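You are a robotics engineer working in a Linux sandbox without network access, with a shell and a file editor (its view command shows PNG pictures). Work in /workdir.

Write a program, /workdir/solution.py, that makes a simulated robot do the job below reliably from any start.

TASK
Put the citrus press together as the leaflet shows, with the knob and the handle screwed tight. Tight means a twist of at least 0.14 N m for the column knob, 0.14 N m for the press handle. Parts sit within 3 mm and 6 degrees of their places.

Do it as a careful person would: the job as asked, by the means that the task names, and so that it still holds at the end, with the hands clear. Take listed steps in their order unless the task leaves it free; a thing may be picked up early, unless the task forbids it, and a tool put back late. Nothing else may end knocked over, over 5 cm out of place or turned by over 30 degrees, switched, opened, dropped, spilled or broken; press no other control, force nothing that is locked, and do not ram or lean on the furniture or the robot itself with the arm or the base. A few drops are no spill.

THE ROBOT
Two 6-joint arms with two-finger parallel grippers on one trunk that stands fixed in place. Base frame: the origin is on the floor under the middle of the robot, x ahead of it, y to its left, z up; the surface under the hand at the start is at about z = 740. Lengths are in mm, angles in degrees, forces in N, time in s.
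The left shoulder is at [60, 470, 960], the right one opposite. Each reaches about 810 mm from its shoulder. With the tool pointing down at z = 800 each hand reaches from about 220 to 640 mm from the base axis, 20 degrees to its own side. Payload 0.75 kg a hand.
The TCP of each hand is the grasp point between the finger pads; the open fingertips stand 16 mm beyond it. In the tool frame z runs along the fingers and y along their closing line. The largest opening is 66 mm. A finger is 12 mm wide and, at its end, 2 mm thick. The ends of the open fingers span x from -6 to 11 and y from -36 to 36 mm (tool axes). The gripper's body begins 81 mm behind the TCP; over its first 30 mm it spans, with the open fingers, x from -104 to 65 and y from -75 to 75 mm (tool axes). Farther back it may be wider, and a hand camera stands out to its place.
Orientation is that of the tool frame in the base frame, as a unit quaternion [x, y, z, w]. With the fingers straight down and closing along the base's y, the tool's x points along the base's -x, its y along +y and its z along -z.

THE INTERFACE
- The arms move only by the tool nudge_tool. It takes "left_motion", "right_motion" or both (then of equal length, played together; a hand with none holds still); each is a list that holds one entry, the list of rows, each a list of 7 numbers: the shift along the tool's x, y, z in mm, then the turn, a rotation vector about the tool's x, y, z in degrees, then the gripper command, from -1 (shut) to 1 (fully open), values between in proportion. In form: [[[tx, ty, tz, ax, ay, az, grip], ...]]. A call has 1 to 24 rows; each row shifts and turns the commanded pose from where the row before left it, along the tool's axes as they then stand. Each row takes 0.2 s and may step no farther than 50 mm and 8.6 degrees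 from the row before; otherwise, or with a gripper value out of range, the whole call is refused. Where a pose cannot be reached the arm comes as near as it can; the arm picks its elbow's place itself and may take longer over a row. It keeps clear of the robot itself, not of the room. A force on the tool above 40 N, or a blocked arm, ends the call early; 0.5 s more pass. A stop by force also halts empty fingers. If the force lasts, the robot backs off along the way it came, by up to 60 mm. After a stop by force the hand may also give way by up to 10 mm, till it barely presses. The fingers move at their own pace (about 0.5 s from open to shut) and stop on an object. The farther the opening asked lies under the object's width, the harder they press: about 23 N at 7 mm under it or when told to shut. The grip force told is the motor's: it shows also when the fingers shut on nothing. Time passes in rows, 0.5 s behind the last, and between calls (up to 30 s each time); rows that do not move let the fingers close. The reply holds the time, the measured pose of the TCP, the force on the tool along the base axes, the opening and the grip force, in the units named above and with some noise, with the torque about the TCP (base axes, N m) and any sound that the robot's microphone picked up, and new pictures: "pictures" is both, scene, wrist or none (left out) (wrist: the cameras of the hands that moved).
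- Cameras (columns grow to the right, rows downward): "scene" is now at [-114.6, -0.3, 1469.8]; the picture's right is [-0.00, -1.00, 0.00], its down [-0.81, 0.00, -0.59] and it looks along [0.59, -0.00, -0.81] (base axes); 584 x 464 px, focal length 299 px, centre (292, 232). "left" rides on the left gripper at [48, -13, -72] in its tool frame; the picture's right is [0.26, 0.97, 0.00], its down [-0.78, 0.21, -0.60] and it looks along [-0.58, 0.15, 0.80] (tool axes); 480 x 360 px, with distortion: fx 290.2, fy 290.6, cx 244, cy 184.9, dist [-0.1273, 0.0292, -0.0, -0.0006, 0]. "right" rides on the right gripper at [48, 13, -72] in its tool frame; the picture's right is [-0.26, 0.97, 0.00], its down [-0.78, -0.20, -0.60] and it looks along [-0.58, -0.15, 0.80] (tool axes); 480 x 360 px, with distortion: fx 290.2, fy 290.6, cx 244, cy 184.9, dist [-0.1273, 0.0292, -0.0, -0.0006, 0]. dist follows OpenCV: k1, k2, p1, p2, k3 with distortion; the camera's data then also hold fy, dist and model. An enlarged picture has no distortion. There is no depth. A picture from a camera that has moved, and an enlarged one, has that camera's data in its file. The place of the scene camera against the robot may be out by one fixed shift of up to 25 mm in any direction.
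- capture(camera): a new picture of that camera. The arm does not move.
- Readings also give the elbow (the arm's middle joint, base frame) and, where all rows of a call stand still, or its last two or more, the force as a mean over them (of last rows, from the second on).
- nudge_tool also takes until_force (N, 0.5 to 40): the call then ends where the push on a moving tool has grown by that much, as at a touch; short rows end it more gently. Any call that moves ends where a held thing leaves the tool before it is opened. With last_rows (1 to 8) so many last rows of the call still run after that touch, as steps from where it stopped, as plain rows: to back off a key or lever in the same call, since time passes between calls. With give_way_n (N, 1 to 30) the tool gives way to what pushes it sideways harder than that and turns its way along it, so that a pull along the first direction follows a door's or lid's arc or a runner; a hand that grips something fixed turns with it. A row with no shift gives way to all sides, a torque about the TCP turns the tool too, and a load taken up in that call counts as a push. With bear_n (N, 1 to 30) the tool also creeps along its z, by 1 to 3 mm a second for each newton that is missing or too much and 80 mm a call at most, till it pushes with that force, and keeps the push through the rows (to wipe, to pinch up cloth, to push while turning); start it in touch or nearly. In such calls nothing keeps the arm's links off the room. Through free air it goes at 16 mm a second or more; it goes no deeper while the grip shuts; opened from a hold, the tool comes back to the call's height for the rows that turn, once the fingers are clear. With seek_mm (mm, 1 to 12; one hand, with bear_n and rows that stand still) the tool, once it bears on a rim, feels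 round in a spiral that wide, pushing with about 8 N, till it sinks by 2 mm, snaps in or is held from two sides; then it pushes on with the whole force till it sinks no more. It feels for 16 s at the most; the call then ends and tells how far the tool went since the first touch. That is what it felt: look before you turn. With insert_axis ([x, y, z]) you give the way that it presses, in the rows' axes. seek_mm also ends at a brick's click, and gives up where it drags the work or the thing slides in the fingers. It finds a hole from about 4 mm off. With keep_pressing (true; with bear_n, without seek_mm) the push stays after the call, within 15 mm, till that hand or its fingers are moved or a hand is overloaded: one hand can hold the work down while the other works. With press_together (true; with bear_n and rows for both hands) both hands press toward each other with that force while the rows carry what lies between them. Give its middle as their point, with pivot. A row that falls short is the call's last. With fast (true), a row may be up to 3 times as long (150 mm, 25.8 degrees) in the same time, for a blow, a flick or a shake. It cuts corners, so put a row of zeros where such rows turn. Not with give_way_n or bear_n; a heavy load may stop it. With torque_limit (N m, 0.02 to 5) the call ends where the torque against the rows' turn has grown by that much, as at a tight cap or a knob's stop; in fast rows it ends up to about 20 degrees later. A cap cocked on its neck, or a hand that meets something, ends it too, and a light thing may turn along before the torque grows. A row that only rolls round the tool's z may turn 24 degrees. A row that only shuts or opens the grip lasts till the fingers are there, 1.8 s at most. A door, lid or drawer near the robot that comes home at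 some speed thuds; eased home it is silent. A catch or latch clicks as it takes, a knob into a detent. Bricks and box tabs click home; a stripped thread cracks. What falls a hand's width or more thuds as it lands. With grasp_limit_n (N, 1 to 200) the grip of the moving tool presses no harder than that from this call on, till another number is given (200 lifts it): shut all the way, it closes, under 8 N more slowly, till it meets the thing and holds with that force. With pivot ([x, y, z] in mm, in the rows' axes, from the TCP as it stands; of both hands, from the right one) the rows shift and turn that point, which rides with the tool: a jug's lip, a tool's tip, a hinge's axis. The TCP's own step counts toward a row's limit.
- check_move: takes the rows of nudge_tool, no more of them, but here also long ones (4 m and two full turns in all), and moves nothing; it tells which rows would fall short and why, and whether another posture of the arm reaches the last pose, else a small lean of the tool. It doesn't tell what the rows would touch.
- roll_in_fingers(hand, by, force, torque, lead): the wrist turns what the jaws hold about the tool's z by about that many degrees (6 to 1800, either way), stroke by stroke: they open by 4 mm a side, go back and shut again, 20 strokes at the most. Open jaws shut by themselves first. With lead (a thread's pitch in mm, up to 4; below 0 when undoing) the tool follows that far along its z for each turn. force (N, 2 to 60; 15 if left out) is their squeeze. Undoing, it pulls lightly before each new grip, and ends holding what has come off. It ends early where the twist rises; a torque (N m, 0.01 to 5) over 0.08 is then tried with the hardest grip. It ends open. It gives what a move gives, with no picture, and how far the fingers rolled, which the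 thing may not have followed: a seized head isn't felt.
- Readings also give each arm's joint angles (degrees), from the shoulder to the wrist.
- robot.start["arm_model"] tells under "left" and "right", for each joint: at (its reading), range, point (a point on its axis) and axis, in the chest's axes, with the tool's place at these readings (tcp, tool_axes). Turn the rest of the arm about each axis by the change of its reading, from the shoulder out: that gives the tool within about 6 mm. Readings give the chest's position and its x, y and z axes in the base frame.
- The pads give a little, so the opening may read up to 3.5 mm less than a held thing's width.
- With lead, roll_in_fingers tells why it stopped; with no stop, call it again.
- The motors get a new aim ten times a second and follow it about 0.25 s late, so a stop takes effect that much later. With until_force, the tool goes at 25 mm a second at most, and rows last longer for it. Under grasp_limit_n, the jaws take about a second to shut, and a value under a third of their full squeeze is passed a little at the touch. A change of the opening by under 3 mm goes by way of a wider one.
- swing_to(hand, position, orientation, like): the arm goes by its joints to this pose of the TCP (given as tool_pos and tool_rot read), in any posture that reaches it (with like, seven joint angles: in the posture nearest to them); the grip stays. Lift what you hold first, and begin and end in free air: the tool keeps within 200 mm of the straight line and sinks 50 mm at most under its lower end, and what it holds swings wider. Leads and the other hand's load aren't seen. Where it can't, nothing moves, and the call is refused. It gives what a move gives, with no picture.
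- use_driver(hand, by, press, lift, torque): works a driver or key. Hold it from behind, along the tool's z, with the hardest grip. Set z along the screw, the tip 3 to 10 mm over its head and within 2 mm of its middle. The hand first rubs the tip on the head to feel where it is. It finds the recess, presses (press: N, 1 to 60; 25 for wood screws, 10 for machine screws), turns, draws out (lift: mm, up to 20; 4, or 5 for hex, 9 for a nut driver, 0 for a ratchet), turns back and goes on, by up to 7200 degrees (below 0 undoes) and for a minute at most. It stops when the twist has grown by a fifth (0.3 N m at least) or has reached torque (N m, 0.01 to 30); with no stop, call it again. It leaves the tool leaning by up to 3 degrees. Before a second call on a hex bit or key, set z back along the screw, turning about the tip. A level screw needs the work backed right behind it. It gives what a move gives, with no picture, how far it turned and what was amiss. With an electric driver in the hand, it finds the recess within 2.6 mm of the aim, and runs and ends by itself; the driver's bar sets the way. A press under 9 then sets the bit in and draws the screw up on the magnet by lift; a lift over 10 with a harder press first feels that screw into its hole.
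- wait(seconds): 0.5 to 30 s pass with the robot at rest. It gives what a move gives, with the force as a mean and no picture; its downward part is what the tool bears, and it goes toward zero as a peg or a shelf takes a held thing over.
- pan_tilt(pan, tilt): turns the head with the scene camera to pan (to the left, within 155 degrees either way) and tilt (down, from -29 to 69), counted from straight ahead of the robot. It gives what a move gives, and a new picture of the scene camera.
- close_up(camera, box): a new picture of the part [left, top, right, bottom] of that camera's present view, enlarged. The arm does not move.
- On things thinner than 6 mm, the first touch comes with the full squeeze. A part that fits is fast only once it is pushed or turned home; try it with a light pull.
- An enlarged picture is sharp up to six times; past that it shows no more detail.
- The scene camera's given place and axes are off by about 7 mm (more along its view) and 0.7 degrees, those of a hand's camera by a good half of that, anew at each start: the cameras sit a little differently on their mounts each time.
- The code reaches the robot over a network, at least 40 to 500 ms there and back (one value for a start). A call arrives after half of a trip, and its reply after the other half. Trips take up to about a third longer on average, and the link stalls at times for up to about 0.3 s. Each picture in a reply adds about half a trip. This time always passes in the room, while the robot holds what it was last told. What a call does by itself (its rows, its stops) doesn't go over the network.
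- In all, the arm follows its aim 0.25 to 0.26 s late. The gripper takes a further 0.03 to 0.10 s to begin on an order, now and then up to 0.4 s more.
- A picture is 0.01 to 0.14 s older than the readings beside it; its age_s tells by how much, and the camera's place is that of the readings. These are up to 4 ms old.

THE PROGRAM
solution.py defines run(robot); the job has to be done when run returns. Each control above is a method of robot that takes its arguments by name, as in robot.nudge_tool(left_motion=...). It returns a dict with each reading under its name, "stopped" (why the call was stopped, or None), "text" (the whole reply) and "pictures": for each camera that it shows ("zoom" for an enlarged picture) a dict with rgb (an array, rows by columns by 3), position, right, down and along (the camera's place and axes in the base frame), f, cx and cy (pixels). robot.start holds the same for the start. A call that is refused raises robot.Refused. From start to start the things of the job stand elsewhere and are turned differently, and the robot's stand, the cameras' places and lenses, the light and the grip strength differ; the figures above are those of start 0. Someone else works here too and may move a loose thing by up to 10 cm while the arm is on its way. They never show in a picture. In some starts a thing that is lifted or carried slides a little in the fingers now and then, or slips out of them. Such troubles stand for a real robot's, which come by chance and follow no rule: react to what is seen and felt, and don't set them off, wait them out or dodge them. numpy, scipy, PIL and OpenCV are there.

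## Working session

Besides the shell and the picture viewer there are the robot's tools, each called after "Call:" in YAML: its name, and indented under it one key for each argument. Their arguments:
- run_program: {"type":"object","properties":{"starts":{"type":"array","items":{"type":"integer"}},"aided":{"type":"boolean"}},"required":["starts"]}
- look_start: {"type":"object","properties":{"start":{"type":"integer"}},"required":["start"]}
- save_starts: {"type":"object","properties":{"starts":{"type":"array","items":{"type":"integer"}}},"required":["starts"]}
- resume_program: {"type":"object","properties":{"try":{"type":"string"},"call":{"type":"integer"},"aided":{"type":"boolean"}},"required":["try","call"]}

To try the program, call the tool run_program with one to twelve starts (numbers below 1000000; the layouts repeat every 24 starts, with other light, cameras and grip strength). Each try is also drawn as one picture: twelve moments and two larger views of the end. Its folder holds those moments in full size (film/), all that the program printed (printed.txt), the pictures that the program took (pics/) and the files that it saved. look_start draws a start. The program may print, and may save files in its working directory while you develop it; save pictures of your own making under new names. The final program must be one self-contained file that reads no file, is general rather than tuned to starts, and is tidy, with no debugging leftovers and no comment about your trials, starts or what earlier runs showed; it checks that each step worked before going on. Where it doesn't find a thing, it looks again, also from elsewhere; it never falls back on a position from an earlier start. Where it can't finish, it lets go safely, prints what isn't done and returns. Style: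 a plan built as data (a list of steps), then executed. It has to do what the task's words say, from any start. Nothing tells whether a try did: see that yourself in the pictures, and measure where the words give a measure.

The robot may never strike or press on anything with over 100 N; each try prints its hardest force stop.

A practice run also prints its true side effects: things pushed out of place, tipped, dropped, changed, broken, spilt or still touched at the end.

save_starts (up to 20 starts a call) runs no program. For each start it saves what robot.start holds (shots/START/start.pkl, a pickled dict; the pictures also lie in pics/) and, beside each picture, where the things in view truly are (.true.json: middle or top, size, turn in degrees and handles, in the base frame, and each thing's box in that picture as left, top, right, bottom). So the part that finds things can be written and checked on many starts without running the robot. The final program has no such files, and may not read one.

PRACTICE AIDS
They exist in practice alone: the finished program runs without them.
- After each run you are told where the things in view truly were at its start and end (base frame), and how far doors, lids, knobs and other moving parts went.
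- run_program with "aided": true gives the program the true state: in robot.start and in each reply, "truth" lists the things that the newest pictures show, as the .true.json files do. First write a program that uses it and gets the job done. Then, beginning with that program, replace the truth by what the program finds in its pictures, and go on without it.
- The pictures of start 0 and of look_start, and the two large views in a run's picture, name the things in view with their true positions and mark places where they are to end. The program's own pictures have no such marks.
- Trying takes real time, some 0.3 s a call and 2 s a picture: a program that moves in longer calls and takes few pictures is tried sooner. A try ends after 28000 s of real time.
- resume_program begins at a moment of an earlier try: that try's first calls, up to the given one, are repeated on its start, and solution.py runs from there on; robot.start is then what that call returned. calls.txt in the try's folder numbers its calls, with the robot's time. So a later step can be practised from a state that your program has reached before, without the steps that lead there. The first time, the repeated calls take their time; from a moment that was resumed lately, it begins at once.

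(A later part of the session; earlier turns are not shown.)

```bash
cd /workdir; wc -l src/*; cat src/70_work*
```

```text
   103 src/00_head.py
    66 src/10_chain.py
   227 src/20_view.py
   135 src/30_shape.py
    71 src/35_parts.py
   126 src/40_fit.py
   257 src/45_find.py
   196 src/50_rig.py
   363 src/55_plan.py
   240 src/60_bench.py
   436 src/70_work.py
    41 src/75_job.py
  2261 total


# ---------------------------------------------------------------- handling

# Where to try the mouth of a hole, one place after the other.
PROBES = [(0, 0), (0, 0), (1.5, 0), (-1.5, 0), (0, 1.5), (0, -1.5), (0, 0), (2, 2), (-2, -2), (2, -2), (-2, 2)]
# How a thing may have slid in the fingers, in the tool's axes.
SLIDES = np.array([*about("y", np.array([-24, -12, 12, 24])), *shift(x=np.array([-7, 7])), *shift(z=np.array([-7, 7]))])
SWINGS = about("y", np.arange(-84, 85, 12))
SINKS = shift(z=-np.arange(0, 57, 7))       # and how far down, in the room
PITCH, SEATED = 1.25, 2.0   # of the threads, and how high a part may seem to stand that is screwed down
NUDGES = (6, 10, 14, 18)    # where a tightening stroke halts to read the torque
LIGHT, EASY = 4.5, 8.0      # grip limits for running a nut down, and for a part that binds
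FIRM = 830.0                # grip limit for tightening, times the part's width; it slips before the press turns


class Fitter(Bench):
    """Picks parts up, puts them in their places and screws them tight."""

    def __init__(self, rig):
        super().__init__(rig)
        self.grips = {}         # side -> the grip that the hand has, or is about to take
        self.free_at = {}       # side -> height of the tool from which its load is free, while it is not
        self.started = set()    # the parts that have begun to take their thread
        self.done = set()       # the parts that were last seen to be as the leaflet has them
        self.exposed = None     # the step of the loose part that lies on top

    def place(self, step):
        return self.things[step.on].pose @ shift(*step.at)

    def misfit(self, step):
        """Shift and turn by which a part is off its place, in that place's axes."""
        part, place = PARTS[step.part], self.place(step)
        twist = to_twist(inverse(place) @ part.like(self.where(self.things[step.part]), place))
        return twist * [1, 1, 1, 1, 1, part.turns < ROUND]

    def plan(self, step):
        """The holds at both ends of the first carry that brings a part toward its place."""
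        part, thing = PARTS[step.part], self.things[step.part]
        self.park(*SIDES)
        spaces = {side: self.space(side, step.part) for side in SIDES}
        off = self.misfit(step)
        start = Stance(thing.pose, step.rise - off[2]) if np.hypot(*off[:2]) < 15 else Stance(thing.pose)
        goal = Stance(self.place(step) @ shift(z=step.thread), step.rise - step.thread, fussy=True)
        holds, cost = Holds(part, part.grips, [start, goal], spaces).carries()
        if cost > 3:
            rests, leans = (free_stances(part, ways, self.table, self.others(step.part))
                            for ways in (part.rests, part.leans))
            holds, cost = Holds(part, part.grips, [start, goal, *rests], spaces).carries()
            if leans and not holds and thing.pose[2, 2] < 0:
                holds, cost = Holds(part, part.grips, [start, *leans, *rests], spaces).carries(len(leans))
            if not holds:
                aside = free_stances(part, [attitude(thing.pose)], self.table, self.others(step.part))
                holds, cost = Holds(part, part.grips, [start, *aside], spaces).carries(len(aside))
        if holds is None:
            raise Trouble(f"no hand has room to bring the {step.part} to its place")
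        note_plan(step, holds, cost)
        return holds[0], None if holds[1].stance is goal else holds[1].stance

    def approach(self, thing, hold):
        """Bring the open hand before a thing, and make sure that it is still there."""
        self.tried[hold.side, thing.name].append(hold.postures[0])
        self.park(other(hold.side))
        self.arms[hold.side].fingers(hold.grip.opening)
        self.travel(hold.side, hold.postures[0])
        views, before = [self.rig.look(hold.side), self.close_up("scene", thing)], self.middle(thing)
        score = self.refit(thing, views, (3, 1, 1, 3), [thing.pose])
        note("approach moved", self.middle(thing) - before)
        if score < CLEAR or np.linalg.norm(self.middle(thing) - before) > 8:
            raise Trouble(f"the {thing.name} is not where it was")
        self.grips[hold.side] = hold.grip

    def pick(self, thing, hold):
        """Grip a thing and lift it clear."""
        arm = self.arms[hold.side]
        self.approach(thing, hold)
        tool = thing.pose @ hold.turn @ hold.grip.pose
        arm.reach(tool @ shift(z=-BACK / 2), within=1.5)
        arm.reach(tool, within=1.2)
        note("at grip", to_twist(inverse(tool) @ arm.pose))
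        arm.fingers(0)
        note("gap", arm.gap, hold.grip.width)
        if not hold.grip.feels_right(arm.gap):
            raise Trouble(f"the {thing.name} is not between the fingers")
        stood, gripped = thing.pose, inverse(arm.pose) @ thing.pose
        thing.pose, thing.holder = gripped, hold.side
        self.free_at[hold.side] = arm.pose[2, 3] + hold.stance.rise
        self.fell.pop(thing.name, None)
        if not self.lift(thing) or np.linalg.norm(move(thing.pose - gripped, thing.mesh.middle)) > 10:
            if thing.name not in self.mounted:
                self.put_back(thing, stood, tool)
                raise Trouble(f"the {thing.name} slid in the fingers")

    def put_back(self, thing, stood, tool):
        """Lower a thing that has slid in the fingers: as it stood if the hand has room for that, else as it hangs."""
        side, arm = thing.holder, self.arms[thing.holder]
        goal = PARTS[thing.name].like(stood, self.where(thing))
        q = arm.chain.solve(goal @ inverse(thing.pose), arm.joints)
        able = np.isfinite(q).all() and self.space(side, thing.name).crowding([q], self.grips[side].opening) < np.inf
        self.lower(thing, goal if able else tool @ thing.pose)

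    def lift(self, thing):
        """Bring a gripped thing straight up till it is free; tells whether it can then be made out in the fingers."""
        side, arm = thing.holder, self.arms[thing.holder]
        if side in self.free_at and arm.gap > SHUT:
            if not self.slide(thing, self.free_at[side] - arm.pose[2, 3]):
                self.let_go(side)
                raise Trouble(f"the {thing.name} does not come free")
            del self.free_at[side]
            arm.fingers(0)
        return self.see_in_hand(thing, PARTS[thing.name].spins)

    def see_in_hand(self, thing, spins=(0,)):
        """Measure a held thing anew; tells whether it could be made out. A hand that has lost it is opened."""
        side, arm, before = thing.holder, self.arms[thing.holder], thing.pose
        views = [self.rig.look(side), self.close_up("scene", thing)]
        if arm.gap < SHUT:
            self.fell[thing.name] = self.middle(thing)
            del self.things[thing.name]
            self.let_go(side)
            raise Trouble(f"the {thing.name} is not in the hand")
        near = [*SLIDES @ before, *before @ about("z", np.array(spins[1:]))]
        far = [swing @ sunk for swing in SWINGS for sunk in inverse(arm.pose) @ SINKS @ arm.pose @ before]
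        for enough, starts in ((0.5, []), (FAIR, near), (CLEAR, far)):
            if self.refit(thing, views, (3, 3, 4, 5), [thing.pose, *starts], (16, 8, 4, 2)) > enough:
                note("in hand", to_twist(thing.pose @ inverse(before)))
                return True
        thing.pose = before
        return False

    def guide(self, thing, goal, stride=10.0, learn=True):
        """Move a held thing straight to a pose; returns by how much it stays off."""
        arm = self.arms[thing.holder]
        arm.follow(arm.line(goal @ inverse(thing.pose), stride), learn)
        return self.middle(thing) - move(goal, thing.mesh.middle)

    def slide(self, thing, by, start=None):
        """Lead a held thing straight up or down, giving way to what guides it; tells whether it went.

        Where it binds on the press, an easy grip lets it line itself up.
        """
        goal = self.where(thing) if start is None else start
        count = int(abs(by) / 45) + 1
        for _ in range(count):
            goal = shift(z=by / count) @ goal
            off = self.guide(thing, goal, 8, learn=False)
            note("slide", off)
            if thing.name in self.mounted and off[2] * -np.sign(by) > 6:
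                self.arms[thing.holder].fingers(0, EASY)
                off = self.guide(thing, goal, 8, learn=False)
                note("eased", off)
            if abs(off[2]) > 15:
                return False
            goal = shift(*off[:2] / 2) @ goal
        return True

    def centre(self, thing, seat):
        """Set a held part down on a seat that leaves it play, again and again till it lies in the middle."""
        aside = np.zeros(2)
        for within in (0.5, 0.6, 0.7, 0.8, 1.0, 1.2):
            self.guide(thing, shift(*aside, 4) @ seat, learn=False)
            miss = aside + self.guide(thing, shift(*aside, -2.5) @ seat, 4, learn=False)[:2]
            note("centre", miss, (self.middle(thing) - move(seat, thing.mesh.middle))[2].round(1))
            if np.hypot(*miss) < within:
                return
            aside = np.clip(aside - 0.6 * miss, -1.5, 1.5)

    def let_go(self, side):
        """Open a hand and draw it back from what it was at."""
        arm, thing = self.arms[side], self.held(side)
        arm.relax()
        if thing:
            thing.pose, thing.holder = self.where(thing), None
        self.free_at.pop(side, None)
        arm.fingers(self.grips.pop(side).opening)
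        arm.follow(arm.line(arm.pose @ shift(z=-BACK)))

    def bring(self, thing, stances):
        """Carry a held thing to over the best of some stances, and tell the hold there."""
        side = thing.holder
        self.park(other(side))
        for _ in range(3):
            grip = replace(self.grips[side], pose=inverse(thing.pose))
            hold = Holds(PARTS[thing.name], [grip], stances, {side: self.space(side, thing.name)}).cheapest()
            if hold is None:
                raise Trouble(f"the hand has no room to put the {thing.name} down")
            note("bring", hold.postures[4], hold.postures[-1])
            self.travel(side, hold.postures[-1])
            self.see_in_hand(thing)
            if np.abs(to_twist(thing.pose @ grip.pose)).max() < 5:
                self.free_at[side] = self.arms[side].pose[2, 3]
                return hold
        raise Trouble(f"the {thing.name} keeps sliding in the fingers")

    def lower(self, thing, goal):
        """Lower a held thing toward a pose till it meets something, and let go."""
        for height in (36, 22, 10, -3):
            if self.guide(thing, shift(z=height) @ goal, 4, learn=False)[2] > 6:
                break
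        self.fell[thing.name] = self.middle(thing)
        self.let_go(thing.holder)

    def set_down(self, thing, stances):
        """Put a held thing on the table."""
        self.mounted.pop(thing.name, None)
        hold = self.bring(thing, stances)
        self.lower(thing, hold.stance.pose @ hold.turn)
        thing.pose = shift(z=TABLE - move(thing.pose, thing.mesh.hull)[:, 2].min()) @ thing.pose

    def sight(self, step, cameras, reaches=(4, 2)):
        """Measure a part together with the thing that it goes on, and tell how well the pictures bear it out."""
        thing, support = self.things[step.part], self.things[step.on]
        point, span = self.middle(thing) - [0, 0, 15], 1.7 * thing.mesh.radius + 60
        views = [self.rig.look(camera, point, span) for camera in cameras]
        if thing.holder:
            views.append(self.rig.look(thing.holder))
        doubts = {thing: doubt(self.where(thing), 3, 3, 3, 5),
                  support: doubt(support.pose, 2, 1, 0.3, 1.5 if step.thread else 0.3)}
        note_before(doubts)
        edges = fit(doubts, views, self.things.values(), reaches)
        self.carry_along(but=doubts)
        note_fit(self, list(doubts), views, "sight", self.misfit(step))
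        return min(likeness(edges[thing]), 2 * likeness(edges[support]))

    def mount(self, step):
        """Put a held part in its place under the eye of the other hand, and let go."""
        thing = self.things[step.part]
        self.mounted[step.part] = self.mounted.get(step.on, np.eye(4)) @ shift(*step.at)
        hold = self.bring(thing, [Stance(self.place(step) @ shift(z=step.thread), step.rise - step.thread)])
        arm, watcher = self.arms[hold.side], other(hold.side)
        self.tried[hold.side, step.part].append(hold.postures[0])
        sweep = [piece for q in hold.postures for piece in arm_pieces(arm.chain.frames(q), OPEN)]
        watching = self.watch(watcher, move(self.place(step), [0, 0, step.mouth + 15]), 20, sweep)
        cameras = ["scene", watcher] if watching else ["scene"]

        def over(height, aside=(0, 0)):
            return self.place(step) @ shift(*aside, height) @ hold.turn

        if self.sight(step, cameras, (16, 8, 4, 2)) < CLEAR:
            raise Trouble(f"the {step.part} or its place does not look as it should")
        depth = max(step.mouth - 9, step.thread - 3)
        for aside in PROBES:
            self.guide(thing, over(step.mouth + 8, aside))
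            self.sight(step, cameras, (8, 4, 2))
            _ = self.guide(thing, over(step.mouth + 4, aside))
            note("aim", _)
            _ = self.guide(thing, over(depth, aside), 4, learn=False)
            note("entry", _)
            self.sight(step, cameras, (8, 4, 2))
            if self.misfit(step)[2] < max(depth + 4.5, step.thread + 2.5):
                break
        else:
            raise Trouble(f"the {step.part} does not go on")
        if step.loose:
            self.centre(thing, over(0))
        elif not step.thread and not self.slide(thing, -3 - depth, over(depth)):
            raise Trouble(f"the {step.part} jams")
        self.tried[hold.side, step.part].pop()
        self.let_go(hold.side)
        return cameras

    def sits(self, step, cameras):
        """Whether the pictures show a part in its place; one that is to be screwed may stand higher by its thread."""
        score = self.sight(step, cameras, (12, 6, 3, 2))
        off = self.misfit(step)
        return (score > CLEAR and np.hypot(*off[:2]) < 2.4 and -3 < off[2] < step.thread + 2.5
                and np.linalg.norm(off[3:]) < 4.5)

    def stroke(self, step, hold, stops, force):
        """Grip a part, turn it clockwise from stop to stop, open and go back; returns the torque at each stop."""
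        arm, place = self.arms[hold.side], self.place(step)
        centre = shift(*self.things[step.part].pose[:3, 3] - place[:3, 3]) @ place @ hold.turn
        if np.linalg.norm((arm.pose - centre @ hold.grip.pose)[:3, 3] * [1, 1, 0.5]) > 1.3:
            arm.reach(centre @ hold.grip.pose, within=1.3)
        if force:
            arm.fingers(0, force)
            if not hold.grip.feels_right(arm.gap):
                raise Trouble(f"the {step.part} is not between the fingers")
        path, torques = [arm.chain.solve(centre @ hold.grip.pose, arm.joints)], []
        for start, end in itertools.pairwise([0, *stops]):
            done = len(path)
            for angle in np.linspace(start, end, int((end - start) / 7) + 3)[1:]:
                path.append(arm.chain.solve(centre @ about("z", -angle) @ hold.grip.pose, path[-1]))
            if not np.isfinite(path).all():
                raise Trouble(f"the {hold.side} arm cannot reach")
            arm.follow(path[done:], learn=False, strained=True)
            torques.append(arm.torque[2])
        note("stroke", force, arm.gap, (arm.pose - arm.chain.tool(path[-1]))[:3, 3], np.round(100 * np.array(torques)))
        arm.fingers(hold.grip.opening)
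        arm.follow(path[-2::-1])
        return np.array(torques)

    def height(self, step, cameras):
        """How far a part that is being screwed down still stands over its place."""
        if self.sight(step, cameras, (16, 8, 4, 2)) < CLEAR:
            raise Trouble(f"the {step.part} does not look as it should")
        return self.misfit(step)[2]

    def tighten(self, step, hold, cameras):
        """Turn a seated part on in short, firm strokes; tells whether it bore the twist in two of them running.

        The joints' friction shows in the torque, so a stroke with open fingers is taken off.
        """
        borne = 0
        for _ in range(6):
            idle = self.stroke(step, hold, NUDGES, 0)
            twists = self.stroke(step, hold, NUDGES, FIRM / hold.grip.width) - idle
            note("twists", np.round(100 * twists))
            borne = borne + 1 if np.median(twists[1:]) > 1.15 * step.twist else 0
            if self.height(step, cameras) < SEATED and borne > 1:
                return True
        return False

    def screw(self, step):
        """Run a part down its thread, with a grip too light to shift the press, and tighten it."""
        thing = self.things[step.part]
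        self.park(*SIDES)
        spaces = {side: self.space(side, step.part) for side in SIDES}
        hold, arc = plan_strokes(PARTS[step.part], self.place(step) @ shift(z=step.thread / 2), spaces)
        note_plan(step, [hold], arc)
        arm, watcher = self.arms[hold.side], other(hold.side)
        self.approach(thing, hold)
        sweep = [piece for q in hold.postures[::3] for piece in arm_pieces(arm.chain.frames(q), OPEN)]
        cameras = ["scene", hold.side] + [watcher] * self.watch(watcher, self.middle(thing), 15, sweep)
        self.started.add(step.part)
        force, height = LIGHT, self.height(step, cameras)
        for _ in range(12):
            for _ in range(0, 360, arc):
                self.stroke(step, hold, [arc], force)
            before, height = height, self.height(step, cameras)
            if before - height < PITCH / 2.5:
                note_state(self, step.part + "_down")
                if height < SEATED and self.tighten(step, hold, cameras):
                    self.let_go(hold.side)
                    return
                force = min(force + 2, 2 * LIGHT)
        raise Trouble(f"the {step.part} does not come tight")

    def recover(self):
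        """Get both hands clear after a trouble; a part that is still held stays in the hand."""
        for side, arm in self.arms.items():
            try:
                arm.swing(arm.joints)
                if self.held(side):
                    self.lift(self.held(side))
                elif side in self.grips:
                    self.let_go(side)
            except Trouble as trouble:
                print(f"Also, {trouble}.")

    def put_aside(self, thing):
        """Put a held thing down on a free spot: as it rests best or, if need be, as it hangs in the hand."""
        part, as_held = PARTS[thing.name], [attitude(self.where(thing))]
        self.set_down(thing, [stance for rests, cost in ((part.rests, 0), (part.leans, 4), (as_held, 8))
                              for stance in free_stances(part, rests, self.table, self.others(thing.name), cost)])

    def see_at_place(self, step):
        """Look whether a part that was brought to its place is there; returns the cameras that show it."""
        thing, place = self.things[step.part], self.place(step)
        point = move(place, thing.mesh.middle)
        cameras = self.look_across(point, thing.mesh.radius)
        views = [self.rig.look(camera, point, 2.2 * thing.mesh.radius + 70) for camera in cameras]
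        starts = [place @ shift(z=height) @ about("z", spin)
                  for height in np.linspace(0, min(step.mouth, 48), 5) for spin in PARTS[step.part].spins]
        if self.refit(thing, views, (4, 4, 6, 6), starts) > FAIR:
            return cameras
        self.fell.setdefault(step.part, point + [0, 0, step.rise])
        self.started.discard(step.part)
        del self.mounted[step.part], self.things[step.part]
        raise Trouble(f"the {step.part} is not at its place")

    def mend_below(self, name):
        """Where a part has fallen near the loose one that lies on top, see to it that this still sits."""
        step = self.exposed
        if step and name in self.fell and np.hypot(*(self.fell[name] - self.place(step)[:3, 3])[:2]) < 170:
            self.exposed = None
            self.done.remove(step.part)
            self.do(step, 5)
            self.locate(name)

    def fit_part(self, step):
        """One try at bringing a part from where it is to its place; tells whether it sits there."""
        if not self.held():
            if step.part in self.mounted:
                self.things.setdefault(step.part, Thing(step.part, self.place(step)))
            self.survey()
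            if step.part not in self.mounted:
                self.locate(step.part)
                self.mend_below(step.part)
            elif self.sits(step, self.see_at_place(step)) or step.part in self.started:
                return True
            take, halfway = self.plan(step)
            self.pick(self.things[step.part], take)
            if halfway:
                self.set_down(self.things[step.part], [halfway])
                return False
        return self.sits(step, self.mount(step))

    def do(self, step, tries=12):
        """Carry out one step, trying again after each trouble; tells whether it worked.

        A part that has stayed in the hand through two troubles is put down and gripped anew.
        """
        troubles = 0
        for _ in range(tries):
            try:
                if troubles > 1:
                    troubles = 0
                    self.put_aside(self.held())
                if self.fit_part(step):
                    note_state(self, step.part + "_on")
                    if step.twist:
                        self.screw(step)
                        note_state(self, step.part + "_tight")
                    self.done.add(step.part)
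                    self.exposed = step if step.loose else self.exposed
                    return True
            except (Trouble, ValueError) as trouble:
                print(f"With the {step.part}: {trouble}.")
                note_trouble(self, step, trouble)
                self.recover()
                troubles = troubles + 1 if self.held() else 0
        self.stand_down()
        return False

    def stand_down(self):
        """Put down what is still held, and bring the hands clear."""
        for _ in range(3):
            try:
                if self.held():
                    self.put_aside(self.held())
                self.park(*SIDES)
                return
            except Trouble as trouble:
                print(f"While clearing up: {trouble}.")
                self.recover()
```

```bash
cd /workdir; cat src/75_job*; cat dev/n.sh; cat final.sh
```

```text
# ---------------------------------------------------------------- the job

@dataclass
class Step:
    """A part, the thing it goes on, and its place in that thing's axes."""

    part: str
    on: str
    at: tuple
    mouth: float            # how far above its place the part begins to be guided
    rise: float             # how far above its place it is free
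    loose: bool = False     # whether it has play there
    thread: float = 0.0     # how far it is screwed down
    twist: float = 0.0      # and how tight, in N m


PLAN = [
    Step("sleeve", "base", (0, 0, 16), 240, 270),
    Step("cup", "base", (SPAN, 0, 16), 3, 40, loose=True),
    Step("bracket", "base", (0, 0, 106), 150, 180),
    Step("funnel", "bracket", (SPAN, 0, -26), 14, 48, loose=True),
    Step("strainer", "bracket", (SPAN - 0.3, 0, 12.6), 14, 36, loose=True),
    Step("spring", "base", (0, 0, 134), 122, 152),
    Step("head", "base", (0, 0, 209), 47, 77),
    Step("knob", "head", (-0.6, 0, 46.2), STUD, 30, thread=7.5, twist=0.14),
    Step("handle", "head", (84.8, 0, 44.4), STUD, 30, thread=5.3, twist=0.14),
]


def run(robot):
    fitter = Fitter(Rig(robot))
    if fitter.get_ready():
        note_state(fitter, "start")
        for step in PLAN:
            if not fitter.do(step):
                break
        fitter.stand_down()
    missing = [step.part for step in PLAN if step.part not in fitter.done]
    print(f"Not done: {', '.join(missing)}." if missing else "The press is put together.")
#!/bin/bash
# usage: n.sh run from to  -> notes between call numbers
awk -v a=${2:-0} -v b=${3:-99999} '$1>=a && $1<=b' /workdir/runs/$1/notes.txt | sed 's/np.float64(\([^)]*\))/\1/g; s/  */ /g' | cut -c1-${4:-170}
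#!/bin/bash
# the tidy program: the sources without their notes
cd /workdir; cat src/*.py | grep -Ev '^ *note(_[a-z]+)?\(' | sed -E 's/^( *)_ = self\.guide/\1self.guide/' > solution.py
grep -n "note" solution.py; awk 'length>120{print FILENAME": "FNR" long"}' solution.py; python3 -m py_compile solution.py; python3 dev/lint.py solution.py; wc solution.py
```

```bash
cd /workdir; dev/n.sh 038_start37 716 850 200; cat src/60_bench.py
```

```text
716 1198s refit head [47] like 22/58
716 1198s refit head [47, 11, 23, 31, 15, 41, 36, 38, 44] like 18/60
716 1198s in hand [ 0.9 -0.3 -1.7 -1.5 -0.5 0.4]
716 1198s bring [ 62.9 32.3 71.9 -55.9 58.9 86.5] [ 63. 29.9 61. -50.4 66.9 74.6]
722 1208s refit head [34] like 22/38
722 1208s refit head [34, 14, 17, 16, 18, 24, 17, 21, 30] like 23/39
722 1208s refit head [34, 5, 6, 3, 5, 5, 5, 7, 7, 10, 7, 5, 5, 5, 7, 8, 6, 7, 13, 8, 8, 6, 7, 6, 8, 4, 6, 5, 13, 10, 9, 9, 9, 9, 9, 10, 13, 14, 9, 10, 10, 10, 10, 11, 10, 12, 14, 12, 10, 11, 10, 8, 10
722 1208s in hand [ 0.1 0.6 0.9 -0.5 1.7 0. ]
730 1227s sight head [-0.4 -2.1 75.1 -0.1 -1. 0.4] moved [-0.5 0.1 -0.6 0.8] [-0.6 -0.9 -0.1 0.1] like 40/49/11 1/45/0
735 1231s sight head [ 1. 1.1 48.5 -1.3 -0.4 -0.3] moved [ 0.1 -0.2 -0. 0.7] [-0.1 0.5 -0.1 0. ] like 38/64/19 10/38/0
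736 1233s aim [ 0.9 -1.1 -3.8]
737 1235s entry [0.3 1.7 6.9]
741 1236s sight head [-0.4 -1.6 45.8 0.3 0.8 -0.3] moved [-0. -0. -0.1 0.2] [ 0.1 -0.1 -0. 0.1] like 41/60/18 14/33/0
746 1239s sight head [ 0.4 -0.4 49.3 -0.8 -0.5 -0.4] moved [-0.1 0. 0.2 0.1] [-0.3 -0.1 -0. 0. ] like 38/61/19 11/40/0
747 1241s aim [ 0.4 1.1 -3.1]
748 1243s entry [0.8 0.6 6.9]
752 1244s sight head [-0.9 -1.3 45.9 -0.3 1. 0.1] moved [-0. 0.1 -0.1 0.3] [ 0.2 -0.2 0. 0. ] like 39/61/18 14/36/0
757 1248s sight head [ 1.2 -0.5 52.6 -0.3 -0.1 0.1] moved [ 0.1 -0.2 -0.2 0.2] [-0.1 -0.2 -0.1 0.1] like 37/61/18 10/42/0
758 1250s aim [-0.5 -0.4 -1.7]
759 1252s entry [ 1.1 -1.1 4.8]
763 1253s sight head [-1.2 1.8 45.5 0.1 2.2 -0.7] moved [ 0.1 -0.7 -0.6 1.4] [-1.1 -0.6 -0.1 0.1] like 12/12/9 13/9/0
768 1256s sight head [-1.9 -0. 54.6 -1.6 2.2 -0.2] moved [-0.8 -0.2 -1. 2.7] [ 0.2 -0.2 0.1 0. ] like 12/21/15 6/19/0
769 1259s aim [-0.6 -0.4 -2.5]
770 1261s entry [-0.4 -1.1 7.9]
774 1262s sight head [-1.8 0.9 48.7 -0.8 1.6 0.1] moved [-0.3 -0. -1.2 1.1] [-0.7 0.4 0. 0.1] like 14/12/12 12/2/0
779 1265s sight head [-0.5 2.9 55.1 -1.4 1.4 -0.1] moved [ 0.1 -1. -0.9 2.1] [0.7 1.1 0.6 0.2] like 14/19/21 10/16/0
780 1267s aim [-0.8 -0.7 -1. ]
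781 1269s entry [-1.2 -1.4 8.5]
785 1270s sight head [ 0.7 2.1 47.1 -0.9 0.9 -0.1] moved [-0.4 0.1 0.6 1.2] [ 0.7 -0.2 0.3 0. ] like 13/12/19 14/19/0
790 1274s sight head [ 0.2 -2.3 53.2 -0.8 -0.2 0.1] moved [-0.6 0.1 0.1 0.8] [-0.1 -0.8 -0.4 0.1] like 10/13/13 13/22/0
791 1276s aim [-0.2 0. -3.1]
792 1278s entry [-0.5 0.1 9.1]
796 1279s sight head [-0.1 -2.6 49.8 0.2 0.6 -0. ] moved [-1.9 0.9 -0.5 0.3] [ 0.1 0.1 -0.2 0.2] like 13/14/4 14/27/0
801 1282s sight head [ 0.3 2.1 51.8 1.9 -0.4 0.4] moved [-0.5 -0.4 0.5 2.4] [ 0. 0.5 -0.1 0.1] like 14/14/7 9/40/0
802 1284s aim [-0.2 -0.3 -0.3]
803 1286s entry [-2.6 -2.5 4.7]
807 1288s sight head [ 1. 3.2 45.8 1.4 2.8 -0.7] moved [-0.2 -0.5 -0.1 2.8] [-0.1 -1.1 0.1 0.1] like 15/9/4 10/22/0
812 1291s sight head [ 2.8 3.2 53.4 -0.5 0.2 -0.2] moved [ 1. -0.1 -0.9 0.7] [0.5 0.2 0.4 0.2] like 8/14/9 6/39/0
813 1293s aim [-0.4 -0.3 -3. ]
814 1295s entry [-1.2 -1. 5.2]
818 1296s sight head [ 2.1 4.7 44.7 -0.7 1.2 -0. ] moved [-0.3 -0.7 0.1 1.1] [-0.5 1.4 -0.1 0. ] like 10/7/14 14/10/0
823 1300s sight head [ 2.3 0.7 50.8 -1.4 0.4 0.2] moved [ 0.4 -0. 0.2 1.5] [ 0.3 -0.7 0.3 0.1] like 10/12/9 14/26/0
824 1302s aim [-4.2 -3.1 -0.9]
825 1304s entry [-4.7 -4.1 4.2]
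829 1305s sight head [ 4.4 3.1 44.5 0.9 1.4 -1.1] moved [ 0.7 -0.1 -1.9 1.6] [ 0.5 -0.4 0.2 0. ] like 10/9/8 13/31/0
834 1308s sight head [ 6.3 -0.8 53.5 -1.3 -0.5 -0.3] moved [ 1.3 -0.1 -1.3 1.3] [-0. 0.1 -0.1 0.1] like 12/11/8 11/47/0
835 1310s aim [ 0.4 -0.1 4.1]
836 1313s entry [-2.6 -1.9 3.7]
840 1314s sight head [ 3.8 2.6 42.2 4.3 0.6 -0.2] moved [-0.1 -0.6 0.6 4. ] [-0.2 -0.1 -0. 0. ] like 19/8/8 16/27/0
841 1317s slide [-12. -8.6 10.4]
843 1320s eased [-11.2 -10.4 4.8]
849 1325s sight head [12.2 12.2 3.5 -4.1 0.6 -1.9] moved [-0.3 -0.9 1.7 4.5] [-0.3 0.2 0.5 0.2] like 6/12 32/24


# ---------------------------------------------------------------- keeping track of the things

CALIBRATION_POSTURES = np.array([
    [13, -13, 141, 32, 34, -19], [16, 20, 95, 0, 82, -81], [53, 23, 98, -31, 87, -81],
    [40, -6, 138, -52, 58, 5], [50, 2, 120, -18, 62, 52], [52, 5, 120, 8, 22, 72],
    [-11, 16, 114, 56, 73, 101], [44, 10, 121, 103, -33, 11], [-8, 0, 140, -109, -50, -148]], float)
UNSEEN = Mesh([box(*WORK_AREA, (0, 105))], 14), shift(z=TABLE)      # where things not yet found may stand
LARGE = ("leaflet", "base")
CLEAR, FAIR = 0.3, 0.4      # the least likeness of a thing that is known to be there, and of one that is sought


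def other(side):
    return SIDES[1 - SIDES.index(side)]


class Bench:
    """The robot at its table, and what it knows of the things there."""

    def __init__(self, rig):
        self.rig, self.arms = rig, rig.arms
        self.things, self.table = {}, None
        self.mounted = {}       # the parts that were last brought to their places -> those, in the base's axes
        self.fell = {}          # the parts that went astray -> the points from which they did
        self.tried = defaultdict(list)      # side and part -> postures from which that hand has gone for it

    def where(self, thing):
        return thing.pose if thing.holder is None else self.arms[thing.holder].pose @ thing.pose

    def middle(self, thing):
        return move(self.where(thing), thing.mesh.middle)

    def held(self, *sides):
        """The thing in the given hand, or in either."""
        return next((thing for thing in self.things.values() if thing.holder in (sides or SIDES)), None)

    def others(self, name):
        return [thing for thing in self.things.values() if thing.name != name]

    def loose(self):
        """The small things that lie about on the table."""
        return [thing for name, thing in self.things.items() if not (thing.holder or name in (*LARGE, *self.mounted))]

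    def space(self, side, part=None, extra=()):
        """What stands in one arm's way, when it goes for a part or for nothing."""
        arm = self.arms[other(side)]
        pieces = [(thing.mesh, self.where(thing)) for thing in self.others(part) if thing.holder != side]
        pieces += [*arm_pieces(arm.chain.frames(arm.joints), arm.gap), *extra]
        return Space(self.arms[side].chain, pieces, self.tried[side, part])

    def route(self, side, goal, extra=()):
        arm = self.arms[side]
        return self.space(side, extra=extra).route(arm.joints, goal, arm.gap, self.held(side))

    def travel(self, side, goal, extra=()):
        """Bring an arm to a posture, round all that is in the way."""
        if np.abs(goal - self.arms[side].joints).max() > 3:
            route = self.route(side, goal, extra)
            if route is None:
                raise Trouble(f"there is no free way for the {side} arm")
            self.arms[side].travel(route)

    def park(self, *sides):
        for side in sides:
            self.travel(side, PARK)

    def viewpoints(self, side, point, elevation, extra, radius):
        """Postures in which a hand's camera sees what lies round a point; a low view goes across the scene camera's."""
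        arm = self.arms[side]
        way, rise, distance, roll, offset = (a.ravel() for a in np.meshgrid(
            np.arange(0, 360, 10), elevation + np.array([-12, 0, 12]), (190, 240, 300), (0, 90, 180, 270), (8, 20)))
        frame = shift(*point) @ about("z", way) @ about("y", 90 + rise) @ shift(z=-distance) @ about("z", roll - 90)
        q, cost = postures_along(arm.chain, [frame @ about("x", -offset) @ inverse(self.rig.calibration.mounts[side])])
        along = np.cos(np.radians(way) - np.arctan2(*(point - self.rig.eye("scene"))[1::-1])) * np.cos(np.radians(rise))
        cost += (((rise - elevation) / 20) ** 2 + (distance / 400) ** 2 + 1.7 * along ** 2)[:, None]
        cost += 0.001 * np.abs(np.nan_to_num(q[0]) - arm.joints).sum(-1) + 0.1 * CHANCE.random(cost.shape)
        space, between = self.space(side, extra=extra), self.space(side)
        for k, turn in zip(*np.unravel_index(cost.argsort(None)[:np.isfinite(cost).sum()], cost.shape)):
            sight = np.linspace(frame[k, :3, 3], point - (radius + 16) * frame[k, :3, 2], 16)
            if between.clearance(sight, 20) > 16 and min(space.room(q[0, k, turn], OPEN, most=30)) >= 30:
                yield q[0, k, turn]

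    def watch(self, side, point, elevation, extra=(), radius=39):
        """Bring a hand's camera to see a point from a given elevation; tells whether it could."""
        for posture in itertools.islice(self.viewpoints(side, point, elevation, extra, radius), 0, 11, 10):
            route = self.route(side, posture, [piece for piece in extra if piece is UNSEEN])
            if route:
                self.arms[side].travel(route)
                self.arms[side].fingers(OPEN)
                return True
        return False

    def find_large(self, wide, scene):
        """Find the table, the leaflet and the base; tells whether the base is there."""
        self.table, self.things = table_outline(scene), {}
        find_all(LARGE, [Clues(wide, self.table)], self.things)
        return "base" in self.things

    def calibrate(self, wide, scene):
        """Let each hand look at the table from many sides; tells whether cameras and arms then agree."""
        looks = []
        for change in (0, 4, -4):
            for side in SIDES:
                for q in CALIBRATION_POSTURES + change:
                    if min(self.space(side, extra=[UNSEEN]).room(q, OPEN, most=30)) >= 30:
                        self.travel(side, q, [UNSEEN])
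                        looks.append(self.rig.look(side))
                self.travel(side, PARK, [UNSEEN])
            good = self.rig.calibration.adjust(scene, looks)
            note("calibration", good, len(looks))
            if min(good.values()) >= 6:
                self.rig.calibration.place(wide)
                return True
        return False

    def get_ready(self):
        """Calibrate and find the base; where that fails, turn the head and begin anew."""
        for pan in (0, 8, -8):
            try:
                for arm in self.arms.values():
                    arm.swing(PARK)
                self.rig.aim_head(pan)
                views = self.rig.look("scene"), self.rig.survey()
                if self.find_large(*views) and self.calibrate(*views) and self.find_large(*views):
                    return True
                print("The base or the table top could not be made out.")
            except (Trouble, ValueError) as trouble:
                print(f"While getting ready: {trouble}.")
        return False

    def carry_along(self, but=()):
        """Take the mounted parts to be in their places on the base."""
        for thing in self.things.values():
            if thing.name in self.mounted and thing.holder is None and thing not in but:
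                thing.pose = self.things["base"].pose @ self.mounted[thing.name]

    def survey(self):
        """Look over the table; follow the base, and seek what is no longer where it was or was seen poorly."""
        self.park(*SIDES)
        clues = [Clues(view, self.table) for view in self.rig.survey()]
        base = self.things["base"]
        base.pose = shift(*base.pose[:2, 3], TABLE) @ about("z", heading(base.pose))
        self.carry_along()
        note_before([base])
        score = examine(base, clues, self.others("base"))
        note("base", round(score, 2), to_twist(inverse(BEFORE["base"]) @ base.pose))
        if score < 0.45:
            found = find("base", clues, [thing for thing in self.others("base") if thing.name not in self.mounted])
            note("found base", round(found.score, 2), found.pose[:2, 3] - base.pose[:2, 3])
            base.pose = found.pose if found.score > score else base.pose
        self.carry_along()
        for thing in self.loose():
            score = examine(copy.copy(thing), clues, self.others(thing.name))
            if score < 0.65 * thing.score:
                note("gone", thing.name, round(score, 2), round(thing.score, 2))
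                del self.things[thing.name]
        find_all(LOOKS, clues, self.things)
        for thing in self.loose():
            if thing.name in PARTS and thing.score < 0.68:
                found = find(thing.name, clues, self.others(thing.name))
                note("doubt", thing.name, round(thing.score, 2), round(found.score, 2), self.middle(found) - self.middle(thing))
                self.things[thing.name] = found if found.score > thing.score + 0.04 else thing
        note_survey(self, clues)

    def refit(self, thing, views, spread, starts, reaches=(12, 6, 3, 2)):
        """Fit a thing to pictures from the best of several poses, and tell how well they then bear it out."""
        trials = [Thing(thing.name, pose, thing.holder) for pose in starts]
        for trial in trials:
            free = doubt(self.where(trial), *spread)
            trial.score = likeness(fit({trial: free}, views, self.others(thing.name), reaches)[trial])
        best = max(trials, key=lambda trial: trial.score)
        thing.pose = best.pose
        note_fit(self, [thing], views, "refit", [round(100 * trial.score) for trial in trials])
        return best.score

    def close_up(self, camera, thing):
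        return self.rig.look(camera, self.middle(thing), 2.2 * thing.mesh.radius + 50)

    def look_down(self, point, radius=39):
        """A picture from over a point of the table, by the nearer hand if it can."""
        for side in SIDES[::1 if point[1] > 0 else -1]:
            self.park(other(side))
            if self.watch(side, point, 72, [UNSEEN], radius):
                return [self.rig.look(side, point, 260)]
        return []

    def look_across(self, point, radius):
        """The cameras that show a point from two sides, once a hand has been brought to watch it."""
        able = (side for side in SIDES if self.watch(side, point, 40, [UNSEEN], radius))
        return ["scene", *itertools.islice(able, 1)]

    def settle(self, thing):
        """Settle from two sides how a thing lies, and tell how well the pictures bear that out."""
        self.park(*SIDES)
        views = [self.close_up("scene", thing), *self.look_down(self.middle(thing), thing.mesh.radius)]
        spread = (4, 1, 0.5 if thing.pose[2, 2] > 0.99 else 4, 6)
        spins = about("z", np.array(PARTS[thing.name].spins))
        score = self.refit(thing, views, spread, thing.pose @ spins)
        if score < 0.7:
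            found = find(thing.name, [Clues(views[-1], self.table)], self.others(thing.name))
            note("again", thing.name, round(found.score, 2))
            if found.score > CLEAR and np.linalg.norm(self.middle(found) - self.middle(thing)) < 25 + thing.mesh.radius:
                score = self.refit(thing, views, spread, [thing.pose, *found.pose @ spins])
        return score

    def look_below(self, name, start):
        """Seek a thing that has fallen from a point, and may lie askew on others."""
        self.park(*SIDES)
        point = (start + [*start[:2], TABLE]) / 2
        views = [self.rig.look("scene", point, 400), *map(self.rig.look, self.look_across(point, 80)[1:])]
        thing = find_askew(name, start, [Clues(view, self.table) for view in views], self.others(name))
        note_fit(self, [thing], views, "askew", f"{thing.score:.2f} {self.middle(thing)}")
        return thing

    def search(self, name):
        """What the hands' cameras take for a thing, all over the table."""
        for y, x in itertools.product((0, -200, 200, -400, 400), (380, 580)):
            for view in self.look_down(np.array([x, y, TABLE])):
                thing = find(name, [Clues(view, self.table)], self.others(name))
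                note("search", name, x, y, round(thing.score, 2))
                if thing.score > FAIR:
                    yield thing

    def locate(self, name):
        """Find a loose part: where it was last seen, below where it fell, or anywhere on the table."""
        scores = {None: CLEAR}
        if name in self.things:
            scores[self.things[name]] = self.settle(self.things[name])
        if name in self.fell and max(scores.values()) < 0.6:
            thing = self.look_below(name, self.fell[name])
            if thing.score > max(FAIR, *scores.values()):
                scores[thing] = min(thing.score, self.settle(thing)) - 0.05
        suspects = self.search(name)
        while max(scores.values()) < FAIR and (thing := next(suspects, None)):
            scores[thing] = self.settle(thing)
        self.things[name] = max(scores, key=scores.get)
        if self.things[name] is None:
            del self.things[name]
            raise Trouble(f"the {name} is nowhere to be seen")
```

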